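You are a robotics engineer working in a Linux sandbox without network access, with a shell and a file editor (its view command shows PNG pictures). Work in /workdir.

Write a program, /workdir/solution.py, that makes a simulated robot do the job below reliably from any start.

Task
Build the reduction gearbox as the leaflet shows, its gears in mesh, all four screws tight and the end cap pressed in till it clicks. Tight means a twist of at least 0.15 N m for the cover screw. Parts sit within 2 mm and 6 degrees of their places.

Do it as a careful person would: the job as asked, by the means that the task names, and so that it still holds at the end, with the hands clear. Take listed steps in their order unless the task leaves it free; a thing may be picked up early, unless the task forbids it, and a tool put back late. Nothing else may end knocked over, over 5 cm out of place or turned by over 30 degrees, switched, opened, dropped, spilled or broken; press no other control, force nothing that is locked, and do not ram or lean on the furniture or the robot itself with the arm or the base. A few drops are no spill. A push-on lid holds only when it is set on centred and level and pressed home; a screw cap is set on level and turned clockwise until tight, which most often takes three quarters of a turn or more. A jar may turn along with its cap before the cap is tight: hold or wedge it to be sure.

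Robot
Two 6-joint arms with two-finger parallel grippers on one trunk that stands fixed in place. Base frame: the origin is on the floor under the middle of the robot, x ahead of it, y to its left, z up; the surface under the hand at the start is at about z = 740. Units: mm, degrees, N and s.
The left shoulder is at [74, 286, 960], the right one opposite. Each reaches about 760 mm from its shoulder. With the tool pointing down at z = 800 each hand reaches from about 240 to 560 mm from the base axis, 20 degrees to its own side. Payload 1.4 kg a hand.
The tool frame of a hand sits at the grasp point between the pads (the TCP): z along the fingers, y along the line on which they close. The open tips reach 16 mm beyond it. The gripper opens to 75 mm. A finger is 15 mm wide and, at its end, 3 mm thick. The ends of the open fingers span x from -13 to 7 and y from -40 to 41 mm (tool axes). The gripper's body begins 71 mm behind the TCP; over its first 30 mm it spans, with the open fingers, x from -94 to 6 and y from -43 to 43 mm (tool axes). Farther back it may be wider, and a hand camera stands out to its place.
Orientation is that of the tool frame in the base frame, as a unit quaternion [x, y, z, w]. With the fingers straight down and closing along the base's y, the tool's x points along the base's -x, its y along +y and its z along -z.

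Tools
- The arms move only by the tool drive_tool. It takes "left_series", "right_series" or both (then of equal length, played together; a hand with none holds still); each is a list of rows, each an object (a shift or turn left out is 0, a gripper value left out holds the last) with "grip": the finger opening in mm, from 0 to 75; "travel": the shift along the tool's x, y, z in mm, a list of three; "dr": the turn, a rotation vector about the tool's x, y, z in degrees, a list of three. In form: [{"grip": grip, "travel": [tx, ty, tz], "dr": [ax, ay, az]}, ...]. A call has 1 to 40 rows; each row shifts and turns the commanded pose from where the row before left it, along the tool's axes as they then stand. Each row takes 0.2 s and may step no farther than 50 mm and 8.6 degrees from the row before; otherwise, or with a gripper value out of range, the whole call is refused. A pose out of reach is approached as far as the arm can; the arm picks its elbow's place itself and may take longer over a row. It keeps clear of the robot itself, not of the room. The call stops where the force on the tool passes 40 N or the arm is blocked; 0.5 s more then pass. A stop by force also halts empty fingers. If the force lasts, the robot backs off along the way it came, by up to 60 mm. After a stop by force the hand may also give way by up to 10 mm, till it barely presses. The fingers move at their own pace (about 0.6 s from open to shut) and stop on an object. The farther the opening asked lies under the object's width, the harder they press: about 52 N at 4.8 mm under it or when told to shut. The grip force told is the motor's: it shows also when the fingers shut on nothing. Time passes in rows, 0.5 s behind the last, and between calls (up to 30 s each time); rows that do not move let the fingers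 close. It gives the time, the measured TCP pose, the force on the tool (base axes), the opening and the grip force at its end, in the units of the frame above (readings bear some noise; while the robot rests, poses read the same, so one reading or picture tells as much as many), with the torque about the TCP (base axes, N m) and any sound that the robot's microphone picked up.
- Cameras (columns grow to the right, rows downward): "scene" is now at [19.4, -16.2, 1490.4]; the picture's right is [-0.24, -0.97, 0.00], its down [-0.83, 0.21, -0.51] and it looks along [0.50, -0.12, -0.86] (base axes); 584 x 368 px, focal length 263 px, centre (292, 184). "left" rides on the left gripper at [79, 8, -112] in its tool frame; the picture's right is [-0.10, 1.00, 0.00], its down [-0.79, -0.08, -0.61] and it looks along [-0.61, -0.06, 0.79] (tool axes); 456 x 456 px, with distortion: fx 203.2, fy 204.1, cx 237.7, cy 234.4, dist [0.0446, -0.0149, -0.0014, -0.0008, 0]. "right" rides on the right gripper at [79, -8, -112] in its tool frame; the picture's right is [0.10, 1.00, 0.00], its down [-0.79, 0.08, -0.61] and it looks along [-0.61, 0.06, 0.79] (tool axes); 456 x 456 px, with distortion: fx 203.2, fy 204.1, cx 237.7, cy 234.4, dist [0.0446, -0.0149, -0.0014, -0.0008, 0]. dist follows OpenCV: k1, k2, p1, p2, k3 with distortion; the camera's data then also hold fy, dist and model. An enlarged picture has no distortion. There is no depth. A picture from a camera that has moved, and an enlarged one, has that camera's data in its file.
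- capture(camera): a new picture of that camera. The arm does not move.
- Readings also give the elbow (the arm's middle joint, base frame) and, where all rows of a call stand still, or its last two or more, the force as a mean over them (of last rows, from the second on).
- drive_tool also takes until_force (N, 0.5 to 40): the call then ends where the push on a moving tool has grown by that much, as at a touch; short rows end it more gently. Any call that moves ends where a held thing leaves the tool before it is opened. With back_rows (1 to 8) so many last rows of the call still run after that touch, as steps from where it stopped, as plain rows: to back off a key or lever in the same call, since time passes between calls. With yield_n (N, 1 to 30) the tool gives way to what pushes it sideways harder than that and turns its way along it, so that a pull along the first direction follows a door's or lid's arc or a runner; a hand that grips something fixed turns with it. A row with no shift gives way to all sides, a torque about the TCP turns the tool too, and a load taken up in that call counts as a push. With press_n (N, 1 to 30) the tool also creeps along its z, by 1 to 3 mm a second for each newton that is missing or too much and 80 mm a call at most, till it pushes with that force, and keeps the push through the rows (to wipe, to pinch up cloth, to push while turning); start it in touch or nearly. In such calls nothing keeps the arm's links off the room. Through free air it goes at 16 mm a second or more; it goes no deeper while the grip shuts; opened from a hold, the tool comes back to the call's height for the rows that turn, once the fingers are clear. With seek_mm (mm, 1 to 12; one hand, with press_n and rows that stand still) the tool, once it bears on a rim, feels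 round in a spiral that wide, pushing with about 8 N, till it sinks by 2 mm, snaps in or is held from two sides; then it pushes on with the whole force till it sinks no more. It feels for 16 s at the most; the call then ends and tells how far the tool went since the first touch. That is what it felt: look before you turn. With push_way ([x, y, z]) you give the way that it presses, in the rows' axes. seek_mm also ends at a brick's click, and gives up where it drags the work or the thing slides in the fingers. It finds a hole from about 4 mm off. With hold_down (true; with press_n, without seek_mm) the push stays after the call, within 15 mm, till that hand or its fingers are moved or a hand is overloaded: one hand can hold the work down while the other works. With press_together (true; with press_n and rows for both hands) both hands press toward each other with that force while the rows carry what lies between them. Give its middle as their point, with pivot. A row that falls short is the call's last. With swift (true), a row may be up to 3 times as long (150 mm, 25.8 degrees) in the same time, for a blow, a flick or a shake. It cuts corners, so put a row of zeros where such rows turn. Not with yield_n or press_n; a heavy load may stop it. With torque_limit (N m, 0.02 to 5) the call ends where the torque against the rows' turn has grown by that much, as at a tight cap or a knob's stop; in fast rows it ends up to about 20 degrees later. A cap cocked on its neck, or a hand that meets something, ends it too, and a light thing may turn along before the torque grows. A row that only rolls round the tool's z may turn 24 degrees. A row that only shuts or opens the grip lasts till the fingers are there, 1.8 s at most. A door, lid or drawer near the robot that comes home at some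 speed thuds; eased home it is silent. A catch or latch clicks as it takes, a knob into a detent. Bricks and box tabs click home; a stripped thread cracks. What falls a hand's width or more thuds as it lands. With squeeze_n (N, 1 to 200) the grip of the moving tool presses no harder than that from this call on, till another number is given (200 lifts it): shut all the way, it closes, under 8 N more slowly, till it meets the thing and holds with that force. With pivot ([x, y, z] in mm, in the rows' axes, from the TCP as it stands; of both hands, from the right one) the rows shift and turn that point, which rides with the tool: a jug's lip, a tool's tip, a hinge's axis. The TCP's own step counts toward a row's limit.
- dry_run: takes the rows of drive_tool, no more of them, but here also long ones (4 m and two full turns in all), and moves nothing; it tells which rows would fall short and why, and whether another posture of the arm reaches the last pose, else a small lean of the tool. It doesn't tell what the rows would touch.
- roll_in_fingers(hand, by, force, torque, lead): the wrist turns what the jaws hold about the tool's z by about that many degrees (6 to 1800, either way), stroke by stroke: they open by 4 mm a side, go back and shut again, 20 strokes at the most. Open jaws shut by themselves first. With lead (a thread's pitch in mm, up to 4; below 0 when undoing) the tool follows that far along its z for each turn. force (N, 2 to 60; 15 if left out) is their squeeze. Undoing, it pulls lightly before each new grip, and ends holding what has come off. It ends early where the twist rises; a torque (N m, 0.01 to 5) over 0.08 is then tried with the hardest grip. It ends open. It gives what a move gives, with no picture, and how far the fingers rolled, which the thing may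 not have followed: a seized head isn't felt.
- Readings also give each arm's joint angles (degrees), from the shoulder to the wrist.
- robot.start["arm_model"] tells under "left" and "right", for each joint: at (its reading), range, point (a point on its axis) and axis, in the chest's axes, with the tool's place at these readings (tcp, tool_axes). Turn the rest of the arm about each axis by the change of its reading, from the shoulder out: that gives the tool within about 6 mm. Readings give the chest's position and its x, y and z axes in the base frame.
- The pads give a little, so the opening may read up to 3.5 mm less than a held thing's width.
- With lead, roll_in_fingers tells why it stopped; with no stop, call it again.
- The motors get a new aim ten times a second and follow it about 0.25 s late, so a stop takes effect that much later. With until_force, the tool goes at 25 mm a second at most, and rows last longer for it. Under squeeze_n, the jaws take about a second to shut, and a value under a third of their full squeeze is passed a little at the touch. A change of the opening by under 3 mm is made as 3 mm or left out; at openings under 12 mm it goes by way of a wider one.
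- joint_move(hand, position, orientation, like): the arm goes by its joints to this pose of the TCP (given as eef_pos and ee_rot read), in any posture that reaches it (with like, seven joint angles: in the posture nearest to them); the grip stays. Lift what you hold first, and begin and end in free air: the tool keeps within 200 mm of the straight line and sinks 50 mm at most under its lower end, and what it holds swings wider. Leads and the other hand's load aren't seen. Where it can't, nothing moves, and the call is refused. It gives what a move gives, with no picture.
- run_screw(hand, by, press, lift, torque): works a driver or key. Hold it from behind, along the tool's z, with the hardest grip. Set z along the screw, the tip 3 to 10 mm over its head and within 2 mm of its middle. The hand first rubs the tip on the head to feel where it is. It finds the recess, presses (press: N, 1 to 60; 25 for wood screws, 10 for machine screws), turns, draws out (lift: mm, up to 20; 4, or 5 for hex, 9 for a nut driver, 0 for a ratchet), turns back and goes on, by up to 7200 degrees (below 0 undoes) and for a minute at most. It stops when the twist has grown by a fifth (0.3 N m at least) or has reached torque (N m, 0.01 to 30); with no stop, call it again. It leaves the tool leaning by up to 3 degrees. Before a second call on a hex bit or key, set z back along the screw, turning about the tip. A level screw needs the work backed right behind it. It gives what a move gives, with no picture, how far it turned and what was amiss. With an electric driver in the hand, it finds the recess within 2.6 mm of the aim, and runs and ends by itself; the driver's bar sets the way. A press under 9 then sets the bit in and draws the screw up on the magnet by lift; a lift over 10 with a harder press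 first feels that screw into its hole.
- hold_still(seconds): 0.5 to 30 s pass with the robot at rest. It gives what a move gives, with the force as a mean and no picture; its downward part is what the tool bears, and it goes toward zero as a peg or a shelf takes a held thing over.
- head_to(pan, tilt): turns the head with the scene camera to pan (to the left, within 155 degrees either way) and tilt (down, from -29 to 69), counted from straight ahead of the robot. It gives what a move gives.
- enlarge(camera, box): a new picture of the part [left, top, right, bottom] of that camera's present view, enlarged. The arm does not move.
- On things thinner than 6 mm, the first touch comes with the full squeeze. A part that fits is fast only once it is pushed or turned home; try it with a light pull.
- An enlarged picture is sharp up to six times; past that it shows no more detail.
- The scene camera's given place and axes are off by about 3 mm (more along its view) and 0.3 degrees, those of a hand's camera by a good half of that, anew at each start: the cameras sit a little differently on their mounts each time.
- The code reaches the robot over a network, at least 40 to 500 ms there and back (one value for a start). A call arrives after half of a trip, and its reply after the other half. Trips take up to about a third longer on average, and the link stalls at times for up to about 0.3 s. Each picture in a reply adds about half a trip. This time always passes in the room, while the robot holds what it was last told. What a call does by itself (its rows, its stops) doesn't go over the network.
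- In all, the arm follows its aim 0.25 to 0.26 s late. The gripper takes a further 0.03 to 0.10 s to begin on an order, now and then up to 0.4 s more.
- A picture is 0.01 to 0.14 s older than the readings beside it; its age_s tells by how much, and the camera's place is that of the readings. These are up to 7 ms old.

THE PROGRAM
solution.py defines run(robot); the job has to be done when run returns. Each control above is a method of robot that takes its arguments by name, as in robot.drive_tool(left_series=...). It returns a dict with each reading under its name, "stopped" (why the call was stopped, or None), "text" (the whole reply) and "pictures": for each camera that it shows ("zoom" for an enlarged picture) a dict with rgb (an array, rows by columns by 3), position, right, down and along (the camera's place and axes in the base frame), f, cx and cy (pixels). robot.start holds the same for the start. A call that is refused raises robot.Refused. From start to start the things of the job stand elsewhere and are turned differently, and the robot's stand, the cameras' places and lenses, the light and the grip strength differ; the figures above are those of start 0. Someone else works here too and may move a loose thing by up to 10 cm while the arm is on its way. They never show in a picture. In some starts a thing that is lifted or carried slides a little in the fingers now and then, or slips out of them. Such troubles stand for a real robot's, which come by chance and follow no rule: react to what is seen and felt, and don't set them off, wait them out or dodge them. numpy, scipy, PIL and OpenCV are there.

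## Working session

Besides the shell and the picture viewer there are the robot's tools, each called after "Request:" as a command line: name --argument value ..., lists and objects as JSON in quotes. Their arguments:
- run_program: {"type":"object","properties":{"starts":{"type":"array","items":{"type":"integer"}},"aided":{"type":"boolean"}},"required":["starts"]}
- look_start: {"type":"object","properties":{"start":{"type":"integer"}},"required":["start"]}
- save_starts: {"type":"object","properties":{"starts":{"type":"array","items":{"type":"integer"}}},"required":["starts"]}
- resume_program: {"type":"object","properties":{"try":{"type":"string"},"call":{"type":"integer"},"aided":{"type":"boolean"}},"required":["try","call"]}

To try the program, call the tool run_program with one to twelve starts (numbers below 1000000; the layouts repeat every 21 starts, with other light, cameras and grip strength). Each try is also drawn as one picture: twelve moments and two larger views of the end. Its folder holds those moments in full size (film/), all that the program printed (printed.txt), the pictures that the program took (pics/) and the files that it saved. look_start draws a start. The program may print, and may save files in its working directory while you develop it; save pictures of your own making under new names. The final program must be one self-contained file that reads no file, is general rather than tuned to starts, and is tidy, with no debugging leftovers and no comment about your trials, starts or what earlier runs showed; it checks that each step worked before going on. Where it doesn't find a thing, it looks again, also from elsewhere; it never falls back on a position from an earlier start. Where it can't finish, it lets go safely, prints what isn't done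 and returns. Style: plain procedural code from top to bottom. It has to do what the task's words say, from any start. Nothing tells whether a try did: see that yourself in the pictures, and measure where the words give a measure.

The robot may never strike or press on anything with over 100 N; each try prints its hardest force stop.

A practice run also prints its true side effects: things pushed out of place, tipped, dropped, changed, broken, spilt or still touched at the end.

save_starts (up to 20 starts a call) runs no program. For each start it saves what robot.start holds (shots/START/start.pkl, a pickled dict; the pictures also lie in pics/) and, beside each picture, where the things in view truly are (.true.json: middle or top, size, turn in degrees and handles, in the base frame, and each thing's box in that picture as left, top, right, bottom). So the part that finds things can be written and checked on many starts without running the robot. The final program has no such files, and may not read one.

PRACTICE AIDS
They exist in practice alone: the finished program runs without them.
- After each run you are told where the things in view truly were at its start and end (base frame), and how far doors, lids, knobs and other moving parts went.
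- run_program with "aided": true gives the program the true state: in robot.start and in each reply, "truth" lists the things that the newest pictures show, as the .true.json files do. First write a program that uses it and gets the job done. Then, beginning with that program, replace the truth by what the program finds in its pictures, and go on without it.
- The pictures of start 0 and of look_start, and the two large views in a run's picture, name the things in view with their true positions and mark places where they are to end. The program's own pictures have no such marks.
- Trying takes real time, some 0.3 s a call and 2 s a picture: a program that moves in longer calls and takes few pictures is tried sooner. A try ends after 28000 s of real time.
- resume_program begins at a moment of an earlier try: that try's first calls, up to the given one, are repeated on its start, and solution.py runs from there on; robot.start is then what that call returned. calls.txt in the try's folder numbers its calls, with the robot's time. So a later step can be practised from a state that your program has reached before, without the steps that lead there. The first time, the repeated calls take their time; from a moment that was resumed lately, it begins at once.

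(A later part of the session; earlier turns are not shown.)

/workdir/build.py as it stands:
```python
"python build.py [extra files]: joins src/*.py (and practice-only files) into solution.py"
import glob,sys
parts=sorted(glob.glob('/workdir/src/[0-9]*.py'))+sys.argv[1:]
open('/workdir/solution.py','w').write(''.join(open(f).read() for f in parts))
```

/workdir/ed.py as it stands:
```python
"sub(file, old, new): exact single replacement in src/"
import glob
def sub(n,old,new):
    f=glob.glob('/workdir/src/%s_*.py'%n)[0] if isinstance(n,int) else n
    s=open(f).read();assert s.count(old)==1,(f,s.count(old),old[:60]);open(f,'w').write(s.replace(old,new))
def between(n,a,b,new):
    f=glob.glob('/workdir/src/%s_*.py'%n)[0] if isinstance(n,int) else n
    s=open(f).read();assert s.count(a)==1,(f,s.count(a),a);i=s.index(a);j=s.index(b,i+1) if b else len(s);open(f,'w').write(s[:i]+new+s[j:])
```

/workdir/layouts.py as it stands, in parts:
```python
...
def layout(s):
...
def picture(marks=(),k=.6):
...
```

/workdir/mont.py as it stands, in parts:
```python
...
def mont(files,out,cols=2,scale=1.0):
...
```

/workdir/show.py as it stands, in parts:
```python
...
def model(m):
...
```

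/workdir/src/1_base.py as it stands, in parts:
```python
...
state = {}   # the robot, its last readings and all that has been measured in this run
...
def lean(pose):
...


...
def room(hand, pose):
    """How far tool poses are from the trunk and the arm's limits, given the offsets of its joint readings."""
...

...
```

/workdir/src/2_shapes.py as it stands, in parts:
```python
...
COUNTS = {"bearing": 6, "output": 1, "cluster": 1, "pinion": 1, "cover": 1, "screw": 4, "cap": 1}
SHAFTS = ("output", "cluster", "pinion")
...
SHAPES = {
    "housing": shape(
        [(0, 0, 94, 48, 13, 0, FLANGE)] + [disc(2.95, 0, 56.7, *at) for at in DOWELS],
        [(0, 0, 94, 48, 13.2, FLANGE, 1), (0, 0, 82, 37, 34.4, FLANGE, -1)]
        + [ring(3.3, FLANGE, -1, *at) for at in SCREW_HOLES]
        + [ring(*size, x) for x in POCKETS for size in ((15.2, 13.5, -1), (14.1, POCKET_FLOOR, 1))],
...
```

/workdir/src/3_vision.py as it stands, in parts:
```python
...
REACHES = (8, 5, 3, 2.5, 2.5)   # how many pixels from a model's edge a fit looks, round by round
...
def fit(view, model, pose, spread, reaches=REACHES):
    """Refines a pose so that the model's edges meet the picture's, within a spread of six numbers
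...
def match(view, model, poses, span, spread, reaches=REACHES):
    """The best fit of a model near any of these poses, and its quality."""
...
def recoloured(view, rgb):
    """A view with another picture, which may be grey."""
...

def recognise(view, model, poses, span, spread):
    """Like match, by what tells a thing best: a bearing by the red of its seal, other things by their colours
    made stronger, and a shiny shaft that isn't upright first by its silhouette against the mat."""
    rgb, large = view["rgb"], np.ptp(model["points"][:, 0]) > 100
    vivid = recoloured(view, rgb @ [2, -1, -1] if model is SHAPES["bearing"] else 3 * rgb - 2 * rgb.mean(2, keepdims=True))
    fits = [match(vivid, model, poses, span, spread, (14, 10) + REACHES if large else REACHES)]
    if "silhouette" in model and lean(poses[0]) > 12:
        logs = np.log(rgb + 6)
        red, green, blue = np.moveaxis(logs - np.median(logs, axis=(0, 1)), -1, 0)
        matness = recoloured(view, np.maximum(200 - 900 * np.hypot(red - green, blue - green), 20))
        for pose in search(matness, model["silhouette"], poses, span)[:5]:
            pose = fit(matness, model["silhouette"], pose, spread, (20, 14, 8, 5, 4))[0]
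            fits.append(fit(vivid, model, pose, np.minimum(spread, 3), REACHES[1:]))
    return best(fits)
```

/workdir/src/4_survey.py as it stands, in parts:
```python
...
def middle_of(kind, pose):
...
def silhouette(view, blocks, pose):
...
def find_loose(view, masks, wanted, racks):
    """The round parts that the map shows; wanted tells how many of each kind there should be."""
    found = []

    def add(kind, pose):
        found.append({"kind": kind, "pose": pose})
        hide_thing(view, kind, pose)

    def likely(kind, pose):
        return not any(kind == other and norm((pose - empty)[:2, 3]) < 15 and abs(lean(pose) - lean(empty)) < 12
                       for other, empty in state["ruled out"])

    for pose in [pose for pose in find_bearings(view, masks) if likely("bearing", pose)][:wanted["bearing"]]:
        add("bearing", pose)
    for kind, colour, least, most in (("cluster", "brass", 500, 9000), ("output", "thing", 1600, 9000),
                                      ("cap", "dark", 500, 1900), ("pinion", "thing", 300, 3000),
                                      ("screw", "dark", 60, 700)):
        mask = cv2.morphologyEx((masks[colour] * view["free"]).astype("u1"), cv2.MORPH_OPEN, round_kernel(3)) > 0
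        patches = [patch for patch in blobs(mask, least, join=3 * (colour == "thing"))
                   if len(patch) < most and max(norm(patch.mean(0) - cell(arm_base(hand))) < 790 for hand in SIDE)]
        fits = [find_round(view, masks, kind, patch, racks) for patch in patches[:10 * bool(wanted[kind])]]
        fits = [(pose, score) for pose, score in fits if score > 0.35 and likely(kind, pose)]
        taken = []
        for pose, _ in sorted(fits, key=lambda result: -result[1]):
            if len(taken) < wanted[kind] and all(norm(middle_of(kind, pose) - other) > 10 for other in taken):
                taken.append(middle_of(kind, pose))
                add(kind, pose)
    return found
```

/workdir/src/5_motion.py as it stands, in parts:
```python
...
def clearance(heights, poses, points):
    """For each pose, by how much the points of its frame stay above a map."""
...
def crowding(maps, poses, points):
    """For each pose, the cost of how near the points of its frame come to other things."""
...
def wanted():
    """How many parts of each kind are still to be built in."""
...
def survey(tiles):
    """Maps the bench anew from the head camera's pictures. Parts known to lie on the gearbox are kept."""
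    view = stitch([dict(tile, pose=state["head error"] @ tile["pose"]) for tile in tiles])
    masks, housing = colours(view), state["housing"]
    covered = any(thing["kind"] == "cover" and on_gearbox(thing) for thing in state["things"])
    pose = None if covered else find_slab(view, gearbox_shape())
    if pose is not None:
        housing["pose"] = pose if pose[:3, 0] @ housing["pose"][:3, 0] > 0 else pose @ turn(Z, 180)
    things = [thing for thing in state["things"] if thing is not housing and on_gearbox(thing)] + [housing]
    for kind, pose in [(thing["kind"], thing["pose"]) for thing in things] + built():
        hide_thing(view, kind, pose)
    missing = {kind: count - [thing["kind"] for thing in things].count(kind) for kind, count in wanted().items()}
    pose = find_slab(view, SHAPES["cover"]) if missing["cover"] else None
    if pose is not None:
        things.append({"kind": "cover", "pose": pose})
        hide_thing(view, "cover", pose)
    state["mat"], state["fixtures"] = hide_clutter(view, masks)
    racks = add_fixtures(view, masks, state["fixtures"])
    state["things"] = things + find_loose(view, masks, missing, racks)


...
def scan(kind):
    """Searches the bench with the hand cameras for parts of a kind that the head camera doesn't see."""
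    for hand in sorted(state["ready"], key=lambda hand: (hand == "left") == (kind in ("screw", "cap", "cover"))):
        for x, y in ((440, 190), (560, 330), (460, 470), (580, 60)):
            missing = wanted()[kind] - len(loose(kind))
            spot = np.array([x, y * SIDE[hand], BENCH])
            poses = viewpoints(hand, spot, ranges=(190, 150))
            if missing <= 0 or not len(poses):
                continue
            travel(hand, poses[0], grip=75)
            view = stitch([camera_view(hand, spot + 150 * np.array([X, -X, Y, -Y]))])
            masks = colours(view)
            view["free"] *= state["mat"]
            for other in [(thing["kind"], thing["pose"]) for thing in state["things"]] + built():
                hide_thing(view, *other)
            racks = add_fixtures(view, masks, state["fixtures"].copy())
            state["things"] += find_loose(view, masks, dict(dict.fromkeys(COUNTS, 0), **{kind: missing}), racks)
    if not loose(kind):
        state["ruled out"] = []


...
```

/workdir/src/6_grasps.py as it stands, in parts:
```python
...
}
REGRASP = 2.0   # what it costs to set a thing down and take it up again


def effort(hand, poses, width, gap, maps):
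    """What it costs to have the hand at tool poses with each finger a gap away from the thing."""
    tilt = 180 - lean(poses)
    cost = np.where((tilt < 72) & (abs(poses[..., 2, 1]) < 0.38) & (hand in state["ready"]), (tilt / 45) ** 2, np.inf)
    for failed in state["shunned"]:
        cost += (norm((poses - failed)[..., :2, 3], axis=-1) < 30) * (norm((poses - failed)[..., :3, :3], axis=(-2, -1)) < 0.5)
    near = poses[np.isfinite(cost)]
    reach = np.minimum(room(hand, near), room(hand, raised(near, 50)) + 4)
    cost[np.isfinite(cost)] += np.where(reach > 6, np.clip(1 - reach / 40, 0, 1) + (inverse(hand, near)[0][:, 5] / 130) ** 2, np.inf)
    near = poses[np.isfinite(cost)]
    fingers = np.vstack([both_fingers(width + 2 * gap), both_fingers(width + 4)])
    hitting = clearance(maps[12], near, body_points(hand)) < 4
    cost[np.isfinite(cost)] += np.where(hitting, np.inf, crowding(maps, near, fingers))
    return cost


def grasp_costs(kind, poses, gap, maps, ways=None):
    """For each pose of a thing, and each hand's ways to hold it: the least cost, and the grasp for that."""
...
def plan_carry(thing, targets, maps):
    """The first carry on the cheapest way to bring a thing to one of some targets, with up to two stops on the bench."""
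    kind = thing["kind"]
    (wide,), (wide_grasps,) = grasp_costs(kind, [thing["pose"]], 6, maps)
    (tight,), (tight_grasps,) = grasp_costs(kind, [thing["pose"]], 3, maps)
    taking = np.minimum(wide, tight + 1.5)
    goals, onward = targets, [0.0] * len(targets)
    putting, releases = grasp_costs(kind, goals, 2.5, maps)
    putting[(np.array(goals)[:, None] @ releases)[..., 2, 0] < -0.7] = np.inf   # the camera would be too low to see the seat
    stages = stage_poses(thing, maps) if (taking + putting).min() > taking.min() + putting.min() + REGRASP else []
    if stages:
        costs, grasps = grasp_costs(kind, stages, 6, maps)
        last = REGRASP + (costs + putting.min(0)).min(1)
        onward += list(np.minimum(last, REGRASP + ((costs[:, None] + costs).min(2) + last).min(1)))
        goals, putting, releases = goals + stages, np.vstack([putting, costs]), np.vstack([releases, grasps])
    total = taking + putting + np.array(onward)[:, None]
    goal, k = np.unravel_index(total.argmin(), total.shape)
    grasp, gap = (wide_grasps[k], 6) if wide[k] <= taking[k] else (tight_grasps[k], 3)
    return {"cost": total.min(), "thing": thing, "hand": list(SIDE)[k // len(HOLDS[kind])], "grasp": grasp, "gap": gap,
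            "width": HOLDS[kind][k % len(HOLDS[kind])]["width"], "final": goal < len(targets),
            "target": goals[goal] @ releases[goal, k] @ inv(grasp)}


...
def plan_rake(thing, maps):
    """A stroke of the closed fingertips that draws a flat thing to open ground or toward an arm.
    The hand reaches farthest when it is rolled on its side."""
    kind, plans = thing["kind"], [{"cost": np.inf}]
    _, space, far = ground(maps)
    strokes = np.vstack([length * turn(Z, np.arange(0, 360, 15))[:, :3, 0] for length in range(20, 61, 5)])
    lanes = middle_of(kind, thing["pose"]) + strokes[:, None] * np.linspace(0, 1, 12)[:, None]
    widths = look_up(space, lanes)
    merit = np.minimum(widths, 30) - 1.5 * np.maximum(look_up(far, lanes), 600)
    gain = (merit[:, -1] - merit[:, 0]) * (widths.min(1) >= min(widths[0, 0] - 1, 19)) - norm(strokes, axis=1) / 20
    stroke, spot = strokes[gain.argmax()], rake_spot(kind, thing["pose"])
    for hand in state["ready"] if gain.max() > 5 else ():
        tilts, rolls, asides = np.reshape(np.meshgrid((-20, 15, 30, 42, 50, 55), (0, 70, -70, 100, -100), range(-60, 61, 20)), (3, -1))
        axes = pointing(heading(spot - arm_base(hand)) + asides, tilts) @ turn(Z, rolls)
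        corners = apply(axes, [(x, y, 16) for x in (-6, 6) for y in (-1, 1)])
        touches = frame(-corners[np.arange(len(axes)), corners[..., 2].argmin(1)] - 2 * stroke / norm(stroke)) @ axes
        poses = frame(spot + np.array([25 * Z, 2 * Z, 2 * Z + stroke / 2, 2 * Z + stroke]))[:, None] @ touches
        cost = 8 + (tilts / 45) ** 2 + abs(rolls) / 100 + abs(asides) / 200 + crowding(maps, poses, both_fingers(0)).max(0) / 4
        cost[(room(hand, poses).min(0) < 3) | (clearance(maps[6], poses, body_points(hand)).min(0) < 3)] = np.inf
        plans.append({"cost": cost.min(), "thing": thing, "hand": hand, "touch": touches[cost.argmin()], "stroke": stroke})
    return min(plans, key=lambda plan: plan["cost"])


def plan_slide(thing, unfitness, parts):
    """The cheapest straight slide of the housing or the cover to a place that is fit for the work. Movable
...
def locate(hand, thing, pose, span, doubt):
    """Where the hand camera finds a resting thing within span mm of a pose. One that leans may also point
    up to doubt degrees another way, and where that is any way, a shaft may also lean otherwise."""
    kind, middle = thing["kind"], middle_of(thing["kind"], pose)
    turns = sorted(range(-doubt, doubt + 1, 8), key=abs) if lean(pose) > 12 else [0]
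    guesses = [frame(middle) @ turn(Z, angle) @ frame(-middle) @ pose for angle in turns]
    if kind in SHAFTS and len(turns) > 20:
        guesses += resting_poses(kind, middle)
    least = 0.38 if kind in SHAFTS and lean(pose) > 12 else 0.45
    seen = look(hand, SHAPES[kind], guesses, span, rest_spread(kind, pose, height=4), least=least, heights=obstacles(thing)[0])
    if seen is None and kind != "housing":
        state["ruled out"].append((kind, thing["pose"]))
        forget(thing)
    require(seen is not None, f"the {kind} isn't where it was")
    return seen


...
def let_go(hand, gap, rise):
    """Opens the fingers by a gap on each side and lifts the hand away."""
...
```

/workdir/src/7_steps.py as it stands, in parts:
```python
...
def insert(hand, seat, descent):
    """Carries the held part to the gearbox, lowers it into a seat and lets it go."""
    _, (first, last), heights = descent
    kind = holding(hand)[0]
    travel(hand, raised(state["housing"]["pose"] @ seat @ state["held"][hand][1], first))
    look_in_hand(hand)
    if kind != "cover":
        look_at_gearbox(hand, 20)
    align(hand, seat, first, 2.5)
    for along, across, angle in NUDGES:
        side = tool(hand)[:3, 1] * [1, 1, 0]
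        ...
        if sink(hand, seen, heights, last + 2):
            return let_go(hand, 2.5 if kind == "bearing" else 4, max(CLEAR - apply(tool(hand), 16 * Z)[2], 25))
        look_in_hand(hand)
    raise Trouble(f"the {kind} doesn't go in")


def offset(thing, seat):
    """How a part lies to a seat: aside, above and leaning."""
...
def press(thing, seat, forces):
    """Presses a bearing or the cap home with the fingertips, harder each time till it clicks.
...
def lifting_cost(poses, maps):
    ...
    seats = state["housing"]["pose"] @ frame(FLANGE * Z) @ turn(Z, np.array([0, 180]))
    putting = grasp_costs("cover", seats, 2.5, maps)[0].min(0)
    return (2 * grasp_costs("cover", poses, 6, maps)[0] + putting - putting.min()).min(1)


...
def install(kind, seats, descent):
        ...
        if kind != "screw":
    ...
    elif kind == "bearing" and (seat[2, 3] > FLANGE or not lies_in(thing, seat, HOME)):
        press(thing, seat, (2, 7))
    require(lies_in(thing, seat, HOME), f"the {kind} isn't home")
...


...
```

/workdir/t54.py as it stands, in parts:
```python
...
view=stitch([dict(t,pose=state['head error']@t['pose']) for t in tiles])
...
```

View /workdir/v/b.png

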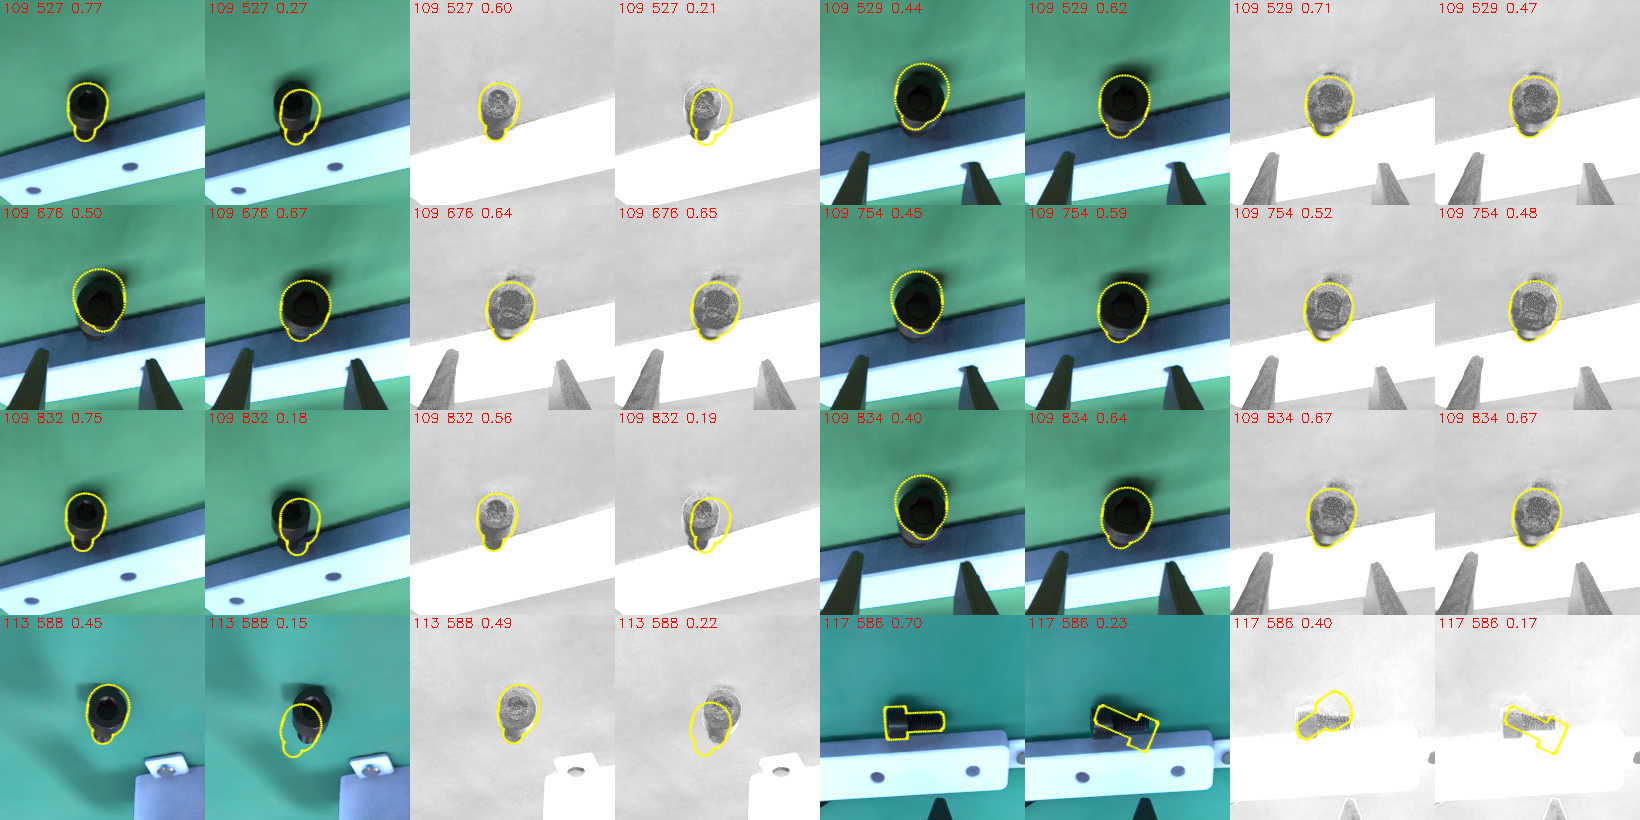

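```bash
cd /workdir && cat > p2.py <<'EOF'
from ed import *
between(3,'def recognise(','    if "silhouette" in model and','''def recognise(view, model, poses, span, spread):
    """Like match, by what tells a thing best: a bearing by the red of its seal, other things by their colours made
    stronger, a screw with the blue racks made bright, and a shiny shaft that isn't upright first by its silhouette."""
    rgb, large = view["rgb"], np.ptp(model["points"][:, 0]) > 100
    strong = 3 * rgb - 2 * rgb.mean(2, keepdims=True)
    if model is SHAPES["screw"]:
        strong += 5 * np.maximum(rgb[..., 2:] - 1.1 * rgb[..., 1:2], 0)
    vivid = recoloured(view, rgb @ [2, -1, -1] if model is SHAPES["bearing"] else strong)
    fits = [match(vivid, model, poses, span, spread, (14, 10) + REACHES if large else REACHES)]
    if not large:
        fits.append(fit(vivid, model, poses[0], spread))
''')
sub(6,'least = 0.38 if kind in SHAFTS and lean(pose) > 12 else 0.45','least = 0.38 if lean(pose) > 12 else 0.45')
sub(6,'''REGRASP = 2.0   # what it costs to set a thing down and take it up again

''','''REGRASP = 2.0   # what it costs to set a thing down and take it up again
RELEASE = 2.5   # the gap that the fingers need to let go of a thing


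def blindness(maps, poses):
    """For each tool pose, the cost of something that stands between the hand camera and the fingertips."""
    sights = np.linspace([(0, -8, 12), (0, 8, 12)], [(79, 0, -112)] * 2, 20)[2:].reshape(-1, 3)
    return 4.0 * (clearance(maps[3], poses, sights) < -10)

''')
sub(6,'''        cost += (norm((poses - failed)''','''        cost += 2 * (norm((poses - failed)''')
sub(6,'np.where(hitting, np.inf, crowding(maps, near, fingers))','np.where(hitting, np.inf, crowding(maps, near, fingers) + (gap > RELEASE) * blindness(maps, near))')
sub(6,'grasp_costs(kind, goals, 2.5, maps)','grasp_costs(kind, goals, RELEASE, maps)')
sub(7,'grasp_costs("cover", seats, 2.5, maps)','grasp_costs("cover", seats, RELEASE, maps)')
sub(7,'let_go(hand, 2.5 if kind == "bearing" else 4','let_go(hand, RELEASE if kind == "bearing" else 4')
sub(6,'''        cost[(room(hand, poses).min(0) < 3) |''','''        cost += blindness(maps, poses[1])
        cost[(room(hand, poses).min(0) < 3) |''')
sub(7,'press(thing, seat, (2, 7))','press(thing, seat, (2, 7, 12)[:2 + int(offset(thing, seat)[2] > 5)])')
# survey: a second pass for the cluster, and memory of what is missed
sub(4,'''    for kind, colour, least, most in (("cluster", "brass", 500, 9000), ("output", "thing", 1600, 9000),
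                                      ("cap", "dark", 500, 1900), ("pinion", "thing", 300, 3000),
                                      ("screw", "dark", 60, 700)):
''','''    for kind, colour, least, most in (("cluster", "brass", 500, 9000), ("output", "thing", 1600, 9000),
                                      ("cluster", "thing", 1600, 9000), ("cap", "dark", 500, 1900),
                                      ("pinion", "thing", 300, 3000), ("screw", "dark", 60, 700)):
        missing = wanted[kind] - [thing["kind"] for thing in found].count(kind)
''')
sub(4,'patches[:10 * bool(wanted[kind])]','patches[:10 * bool(missing)]')
sub(4,'if len(taken) < wanted[kind] and','if len(taken) < missing and')
sub(5,'''    state["things"] = things + find_loose(view, masks, missing, racks)
''','''    things += find_loose(view, masks, missing, racks)
    for thing in state["things"]:
        kind = thing["kind"]
        if kind in COUNTS and [other["kind"] for other in things].count(kind) < wanted()[kind]:
            inside = silhouette(view, SHAPES[kind]["blocks"], thing["pose"])
            if (inside & masks["thing"] & (view["free"] > 0)).sum() > inside.sum() / 2:
                things.append(thing)
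    state["things"] = things
''')
sub(5,'''Parts known to lie on the gearbox are kept."""''','''Parts known to lie on the gearbox are kept,
    and so are those that aren't recognised this time if there is still something in their place."""''')
sub(5,'for x, y in ((440, 190), (560, 330), (460, 470), (580, 60)):','for x, y in ((440, 190), (560, 330), (460, 470), (580, 60), (380, 20), (340, 350)):')
EOF
python p2.py; cat t54.py; python t54.py 034_116 5 261; cat t42.py
```

```text
from dev import *
run,step,upto=sys.argv[1],sys.argv[2],int(sys.argv[3])
load_state(run+'/step'+step)
ns=[n for n in sorted(zoom_files('/workdir/runs/'+run.replace('_','_start'))) if n<=upto][-6:]
tiles=[saved_view(run,n) for n in ns]
view=stitch([dict(t,pose=state['head error']@t['pose']) for t in tiles])
im=view['rgb'][:,:,::-1].astype('u1').copy()
survey(tiles)
H=state['fixtures']
for lv,c in ((BENCH+10,(255,255,0)),(BENCH+30,(0,255,0)),(BENCH+100,(0,0,255))):
    cs,_=cv2.findContours((H>lv).astype('u1'),cv2.RETR_LIST,cv2.CHAIN_APPROX_NONE);cv2.drawContours(im,cs,-1,c,1)
cs,_=cv2.findContours(state['mat'].astype('u1'),cv2.RETR_LIST,cv2.CHAIN_APPROX_NONE);cv2.drawContours(im,cs,-1,(255,0,255),1)
for t in state['things']:
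    print(t['kind'],middle_of(t['kind'],t['pose']).round(),lean(t['pose']).round())
    _,at,_,_=visible_edges(view,SHAPES[t['kind']],t['pose'])
    for u in at[::2]: cv2.circle(im,tuple(u.round().astype(int)),0,(0,255,255))
cv2.imwrite('v/a.png',im)
housing [404. -75. 768.] 0.0
cover [ 584. -432.  749.] 0.0
bearing [ 621. -103.  744.] 0.0
bearing [633. -44. 744.] 0.0
bearing [ 314. -451.  744.] 0.0
cluster [294. -73. 767.] 0.0
cap [ 594. -268.  746.] 0.0
pinion [521. 245. 780.] 0.0
screw [ 304. -403.  745.] 78.0
screw [ 391. -269.  745.] 79.0
screw [ 622. -162.  745.] 80.0
screw [ 363. -372.  756.] 0.0
"feasibility of every part in the layouts"
from layouts import *
for s in map(int,sys.argv[1:]):
    layout(s);H=state['housing'];o='%d'%s
    for _ in range(2):
        present=awkwardness(H['pose'][None],None)[0];plan=plan_slide(H,awkwardness) if present>4 else {'cost':np.inf}
        if plan['cost']+1>=present: break
        H['pose']=plan['path'][-1];o+=' slide->%s %s'%(H['pose'][:2,3].round(),[t['kind'] for t in plan['in way']])
        for t in plan['in way']: 
            m=obstacles(t);H0=H['pose'];H['pose']=plan['path'][0];c=plan_carry(t,stage_poses(t,obstacles(t))[:6],obstacles(t))['cost'];H['pose']=H0;o+='(%.1f)'%c;forget(t)
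    o+=' awk %.1f |'%awkwardness(H['pose'][None],None)[0]
    seat={'bearing':(0,0,11),'output':(45,0,7),'cluster':(0,0,7),'pinion':(-45,0,7),'cover':(0,0,49),'screw':(80,35,49),'cap':(0,0,66)}
    for kind in ('bearing','output','cluster','pinion','cover','screw','cap'):
        left=loose(kind)
        while left:
            P=[plan_carry(t,[H['pose']@frame(seat[kind])],obstacles(t)) for t in left];k=int(np.argmin([p['cost'] for p in P]));c=P[k]['cost']
            if np.isinf(c):
                for t in left:
                    o+=' INF %s%s'%(kind,middle_of(kind,t['pose'])[:2].round())
                    if kind=='screw': o+='snatch %.1f'%plan_snatch(t,obstacles(t))['cost']
                    if kind in('screw','bearing','cap'):
                        r=plan_rake(t,obstacles(t));o+=' rake %.1f %s'%(r['cost'],(r['stroke'][:2].round(),round(180-lean(r['touch']))) if 'stroke' in r else '')
                    if kind=='cover': o+='slide %.1f'%plan_slide(t,lifting_cost)['cost']
                for t in left: forget(t)
                break
            for p in P:
                if np.isfinite(p['cost']):
                    if p['cost']>5.5: o+=' %s%s %.1f'%(kind,middle_of(kind,p['thing']['pose'])[:2].round(),p['cost'])
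                    if kind!='bearing' or len(loose(kind))>3 or 1: forget(p['thing'])
            left=loose(kind)
    print(o,flush=True)
```

```bash
cd /workdir && cat layouts.py; python - <<'EOF'
s=open('t42.py').read()
s=s.replace("plan_slide(H,awkwardness)","plan_slide(H,awkwardness,[t for t in state['things'] if not SHAPES[t['kind']]['hollows']])").replace("plan_slide(t,lifting_cost)","plan_slide(t,lifting_cost,[])")
open('t42.py','w').write(s)
EOF
(timeout 560 python t42.py 0 1 2 3 4 5 6 7 8 9 > v/o1.txt 2>&1 &  timeout 560 python t42.py 10 11 12 13 14 15 16 17 18 19 > v/o2.txt 2>&1; wait); cat v/o1.txt v/o2.txt
```

```text
"Offline states of the 20 surveyed layouts: python layouts.py [n...] rebuilds and checks them."
from dev import *
from t14 import load
NAME={'gearbox housing':'housing','gearbox cover':'cover','sealed bearing':'bearing','end cap':'cap','cluster gear shaft':'cluster','input pinion shaft':'pinion'}
def kind_of(n): return NAME.get(n) or ('output' if 'output' in n else 'screw' if 'screw' in n else None)
def layout(s):
    state.clear();state.update(pickle.load(gzip.open('/workdir/v/layout%d.pkl.gz'%s,'rb')));state.update(ready=set(SIDE),shunned=[])
def picture(marks=(),k=.6):
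    h=obstacles()[1];im=cv2.applyColorMap(np.clip((h-BENCH)*2.5+40*(h>BENCH),0,255).astype('u1'),cv2.COLORMAP_JET);im[(h<=BENCH)]=(60,60,60);im[state['mat']&(h<=BENCH)]=(200,200,200)
    for kind,pose,c in marks:
        cv2.polylines(im,[cv2.convexHull(cell(apply(pose,SHAPES[kind]['points'])).astype('i4'))],True,c,2)
    for hnd in SIDE: cv2.circle(im,tuple(cell(arm_base(hnd)).astype(int).tolist()),478,(0,0,0),1)
    return cv2.resize(im[100:660,100:1300],None,fx=k,fy=k,interpolation=cv2.INTER_AREA)
if __name__=='__main__':
  for s in (map(int,sys.argv[1:]) if len(sys.argv)>1 else range(20)):
    d=load(s);t=time.time();state.clear()
    state['ruled out']=[];state.update(things=[],built=[],parked=set(),ready=set(SIDE),shunned=[],housing={"kind":"housing","pose":standing(500,0,90)},held=dict.fromkeys(SIDE),offsets=dict.fromkeys(SIDE,np.zeros(6)))
    state['head error']=np.eye(4)
    tiles=[as_view(p) for p in d['tiles']];hv=as_view(d['housing'])
    H=find_slab(stitch(tiles),SHAPES['housing']);H6,q6=fit(hv,SHAPES['housing'],H,(20,20,20,3,3,3))
    tr=[t for t in d['truth'] if 'housing' in t['name']][0];state['head error']=standing(*tr['centre'][:2],heading(H6[:3,0]))@inv(H6)
    survey(tiles);things=state['things']
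    o='%d %.1fs'%(s,time.time()-t);used=set();E=[]
    for tr in d['truth']:
        k=kind_of(tr['name'])
        if not k: continue
        c=[(norm((middle_of(k,th['pose'])-tr['centre'])[:2]),i) for i,th in enumerate(things) if th['kind']==k]
        e,i=min(c) if c else (99,-1)
        if e>9: o+=' MISS %s %s'%(k,tr['centre'])
        else:
            used.add(i);E.append(e)
            if abs(lean(things[i]['pose'])-tr['tilt'])>6: o+=' LEAN %s %.0f/%d'%(k,lean(things[i]['pose']),tr['tilt'])
    for i,th in enumerate(things):
        if i not in used: o+=' EXTRA %s %s'%(th['kind'],middle_of(th['kind'],th['pose']).round())
    print(o,'err %.1f'%max(E))
    pickle.dump(dict(state),gzip.open('v/layout%d.pkl.gz'%s,'wb',compresslevel=1))
0 awk 3.7 | INF screw[ 376. -424.]snatch inf rake 8.1 (array([-20.,   0.]), 15) INF screw[ 591. -544.]snatch 6.4 rake inf 
1 slide->[407. 102.] [] awk 0.7 | INF bearing[717. 407.] rake 9.6 (array([-58., -16.]), 42)
2 awk 4.3 |
3 awk 4.5 |
4 slide->[ 403. -151.] ['screw', 'screw'](1.1)(2.2) awk 3.4 | INF cover[ 569. -391.]slide 2.4 INF screw[ 442. -379.]snatch 8.9 rake 8.5 (array([19.,  5.]), 20)
5 slide->[482.  -5.] ['bearing', 'cluster', 'cap'](inf)(0.4)(0.8) awk 2.8 | INF bearing[782. 262.] rake 10.3 (array([-43.,  25.]), 55) output[761.  91.] 7.7 INF cover[ 686. -357.]slide 6.7 screw[ 533. -281.] 5.7
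6 slide->[ 408. -118.] ['cap'](0.0) awk 1.6 |
7 slide->[466. -52.] [] awk 1.7 | INF bearing[331. -83.] rake inf 
8 slide->[422.   8.] [] awk 0.0 | INF bearing[497. 220.] rake 8.7 (array([-14.,  14.]), 15)
9 slide->[465. -48.] ['pinion', 'screw'](0.1)(1.4) awk 2.3 | INF cover[ 663. -435.]slide 7.5 screw[ 458. -173.] 5.9
10 slide->[452. -13.] [] awk 0.6 | INF cover[ 598. -273.]slide 3.8 INF screw[ 444. -286.]snatch 5.7 rake inf 
11 slide->[435. -92.] ['cluster'](0.0) awk 2.0 | INF cover[ 569. -444.]slide 3.1
12 slide->[ 371. -128.] ['cap'](0.0) awk 1.2 | INF cover[ 591. -307.]slide 3.2 INF screw[ 327. -358.]snatch inf rake 8.1 (array([-22.,  12.]), 15) INF screw[ 369. -418.]snatch inf rake 8.8 (array([30.,  0.]), 15) INF screw[ 650. -456.]snatch 6.2 rake 8.4 (array([-10.,  17.]), 30)
13 slide->[458. -24.] ['bearing', 'cap'](0.0)(0.0) awk 0.5 | INF bearing[666.  24.] rake 9.6 (array([-52.,  30.]), 42) INF cover[ 643. -310.]slide 5.7 screw[ 465. -202.] 7.0
14 awk 0.4 | INF cover[655. -60.]slide 7.9
15 slide->[431. -73.] [] awk 1.3 | pinion[742. 232.] 6.1 INF cover[ 698. -444.]slide 7.1 INF screw[ 464. -381.]snatch inf rake 8.5 (array([35.,  0.]), 20) INF screw[ 736. -247.]snatch 7.8 rake 9.2 (array([-60.,   0.]), 50)
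16 slide->[452.  23.] ['bearing'](0.1) awk 0.6 | INF cover[ 729. -289.]slide 5.8 screw[ 583. -127.] 5.6
17 slide->[ 444. -104.] ['bearing', 'output'](0.1)(0.4) awk 3.1 | INF cover[ 648. -220.]slide 5.2 INF screw[ 578. -421.]snatch 5.5 rake inf 
18 awk 0.0 | INF cover[ 608. -375.]slide 4.3
19 slide->[477. -39.] ['cluster'](0.0) awk 2.4 | output[737. 236.] 5.6 INF cover[ 632. -364.]slide 5.3
```

```bash
cd /workdir && cat > t64.py <<'EOF'
from layouts import *
layout(7);H=state['housing']
plan=plan_slide(H,awkwardness,[t for t in state['things'] if not SHAPES[t['kind']]['hollows']])
ims=[picture(k=.6)]
H['pose']=plan['path'][-1]
for t in state['things']: print(t['kind'],middle_of(t['kind'],t['pose']).round(),lean(t['pose']).round())
ims.append(picture(k=.6));mont(ims,'v/a.png',2,1)
EOF
python t64.py
```

```text
housing [466. -52. 768.] 0.0
cover [ 554. -371.  749.] 0.0
bearing [311. 237. 744.] 0.0
bearing [449. 270. 744.] 0.0
bearing [501. 109. 744.] 0.0
bearing [368.  -7. 744.] 0.0
bearing [310.  62. 744.] 0.0
bearing [331. -83. 744.] 0.0
cluster [352. -96. 767.] 1.0
output [405.  87. 779.] 0.0
cap [ 653. -174.  746.] 0.0
pinion [583. 205. 780.] 0.0
screw [ 460. -419.  746.] 77.0
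screw [ 442. -299.  746.] 76.0
screw [ 426. -343.  746.] 79.0
```

View /workdir/v/a.png

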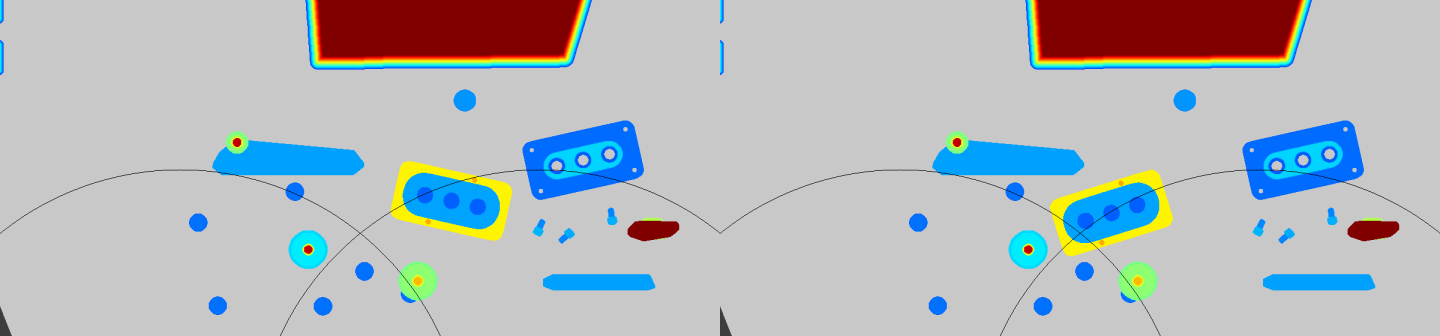

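```bash
cd /workdir && python build.py tests/log.py && python -c "import solution"
```

```text
(no output)
```

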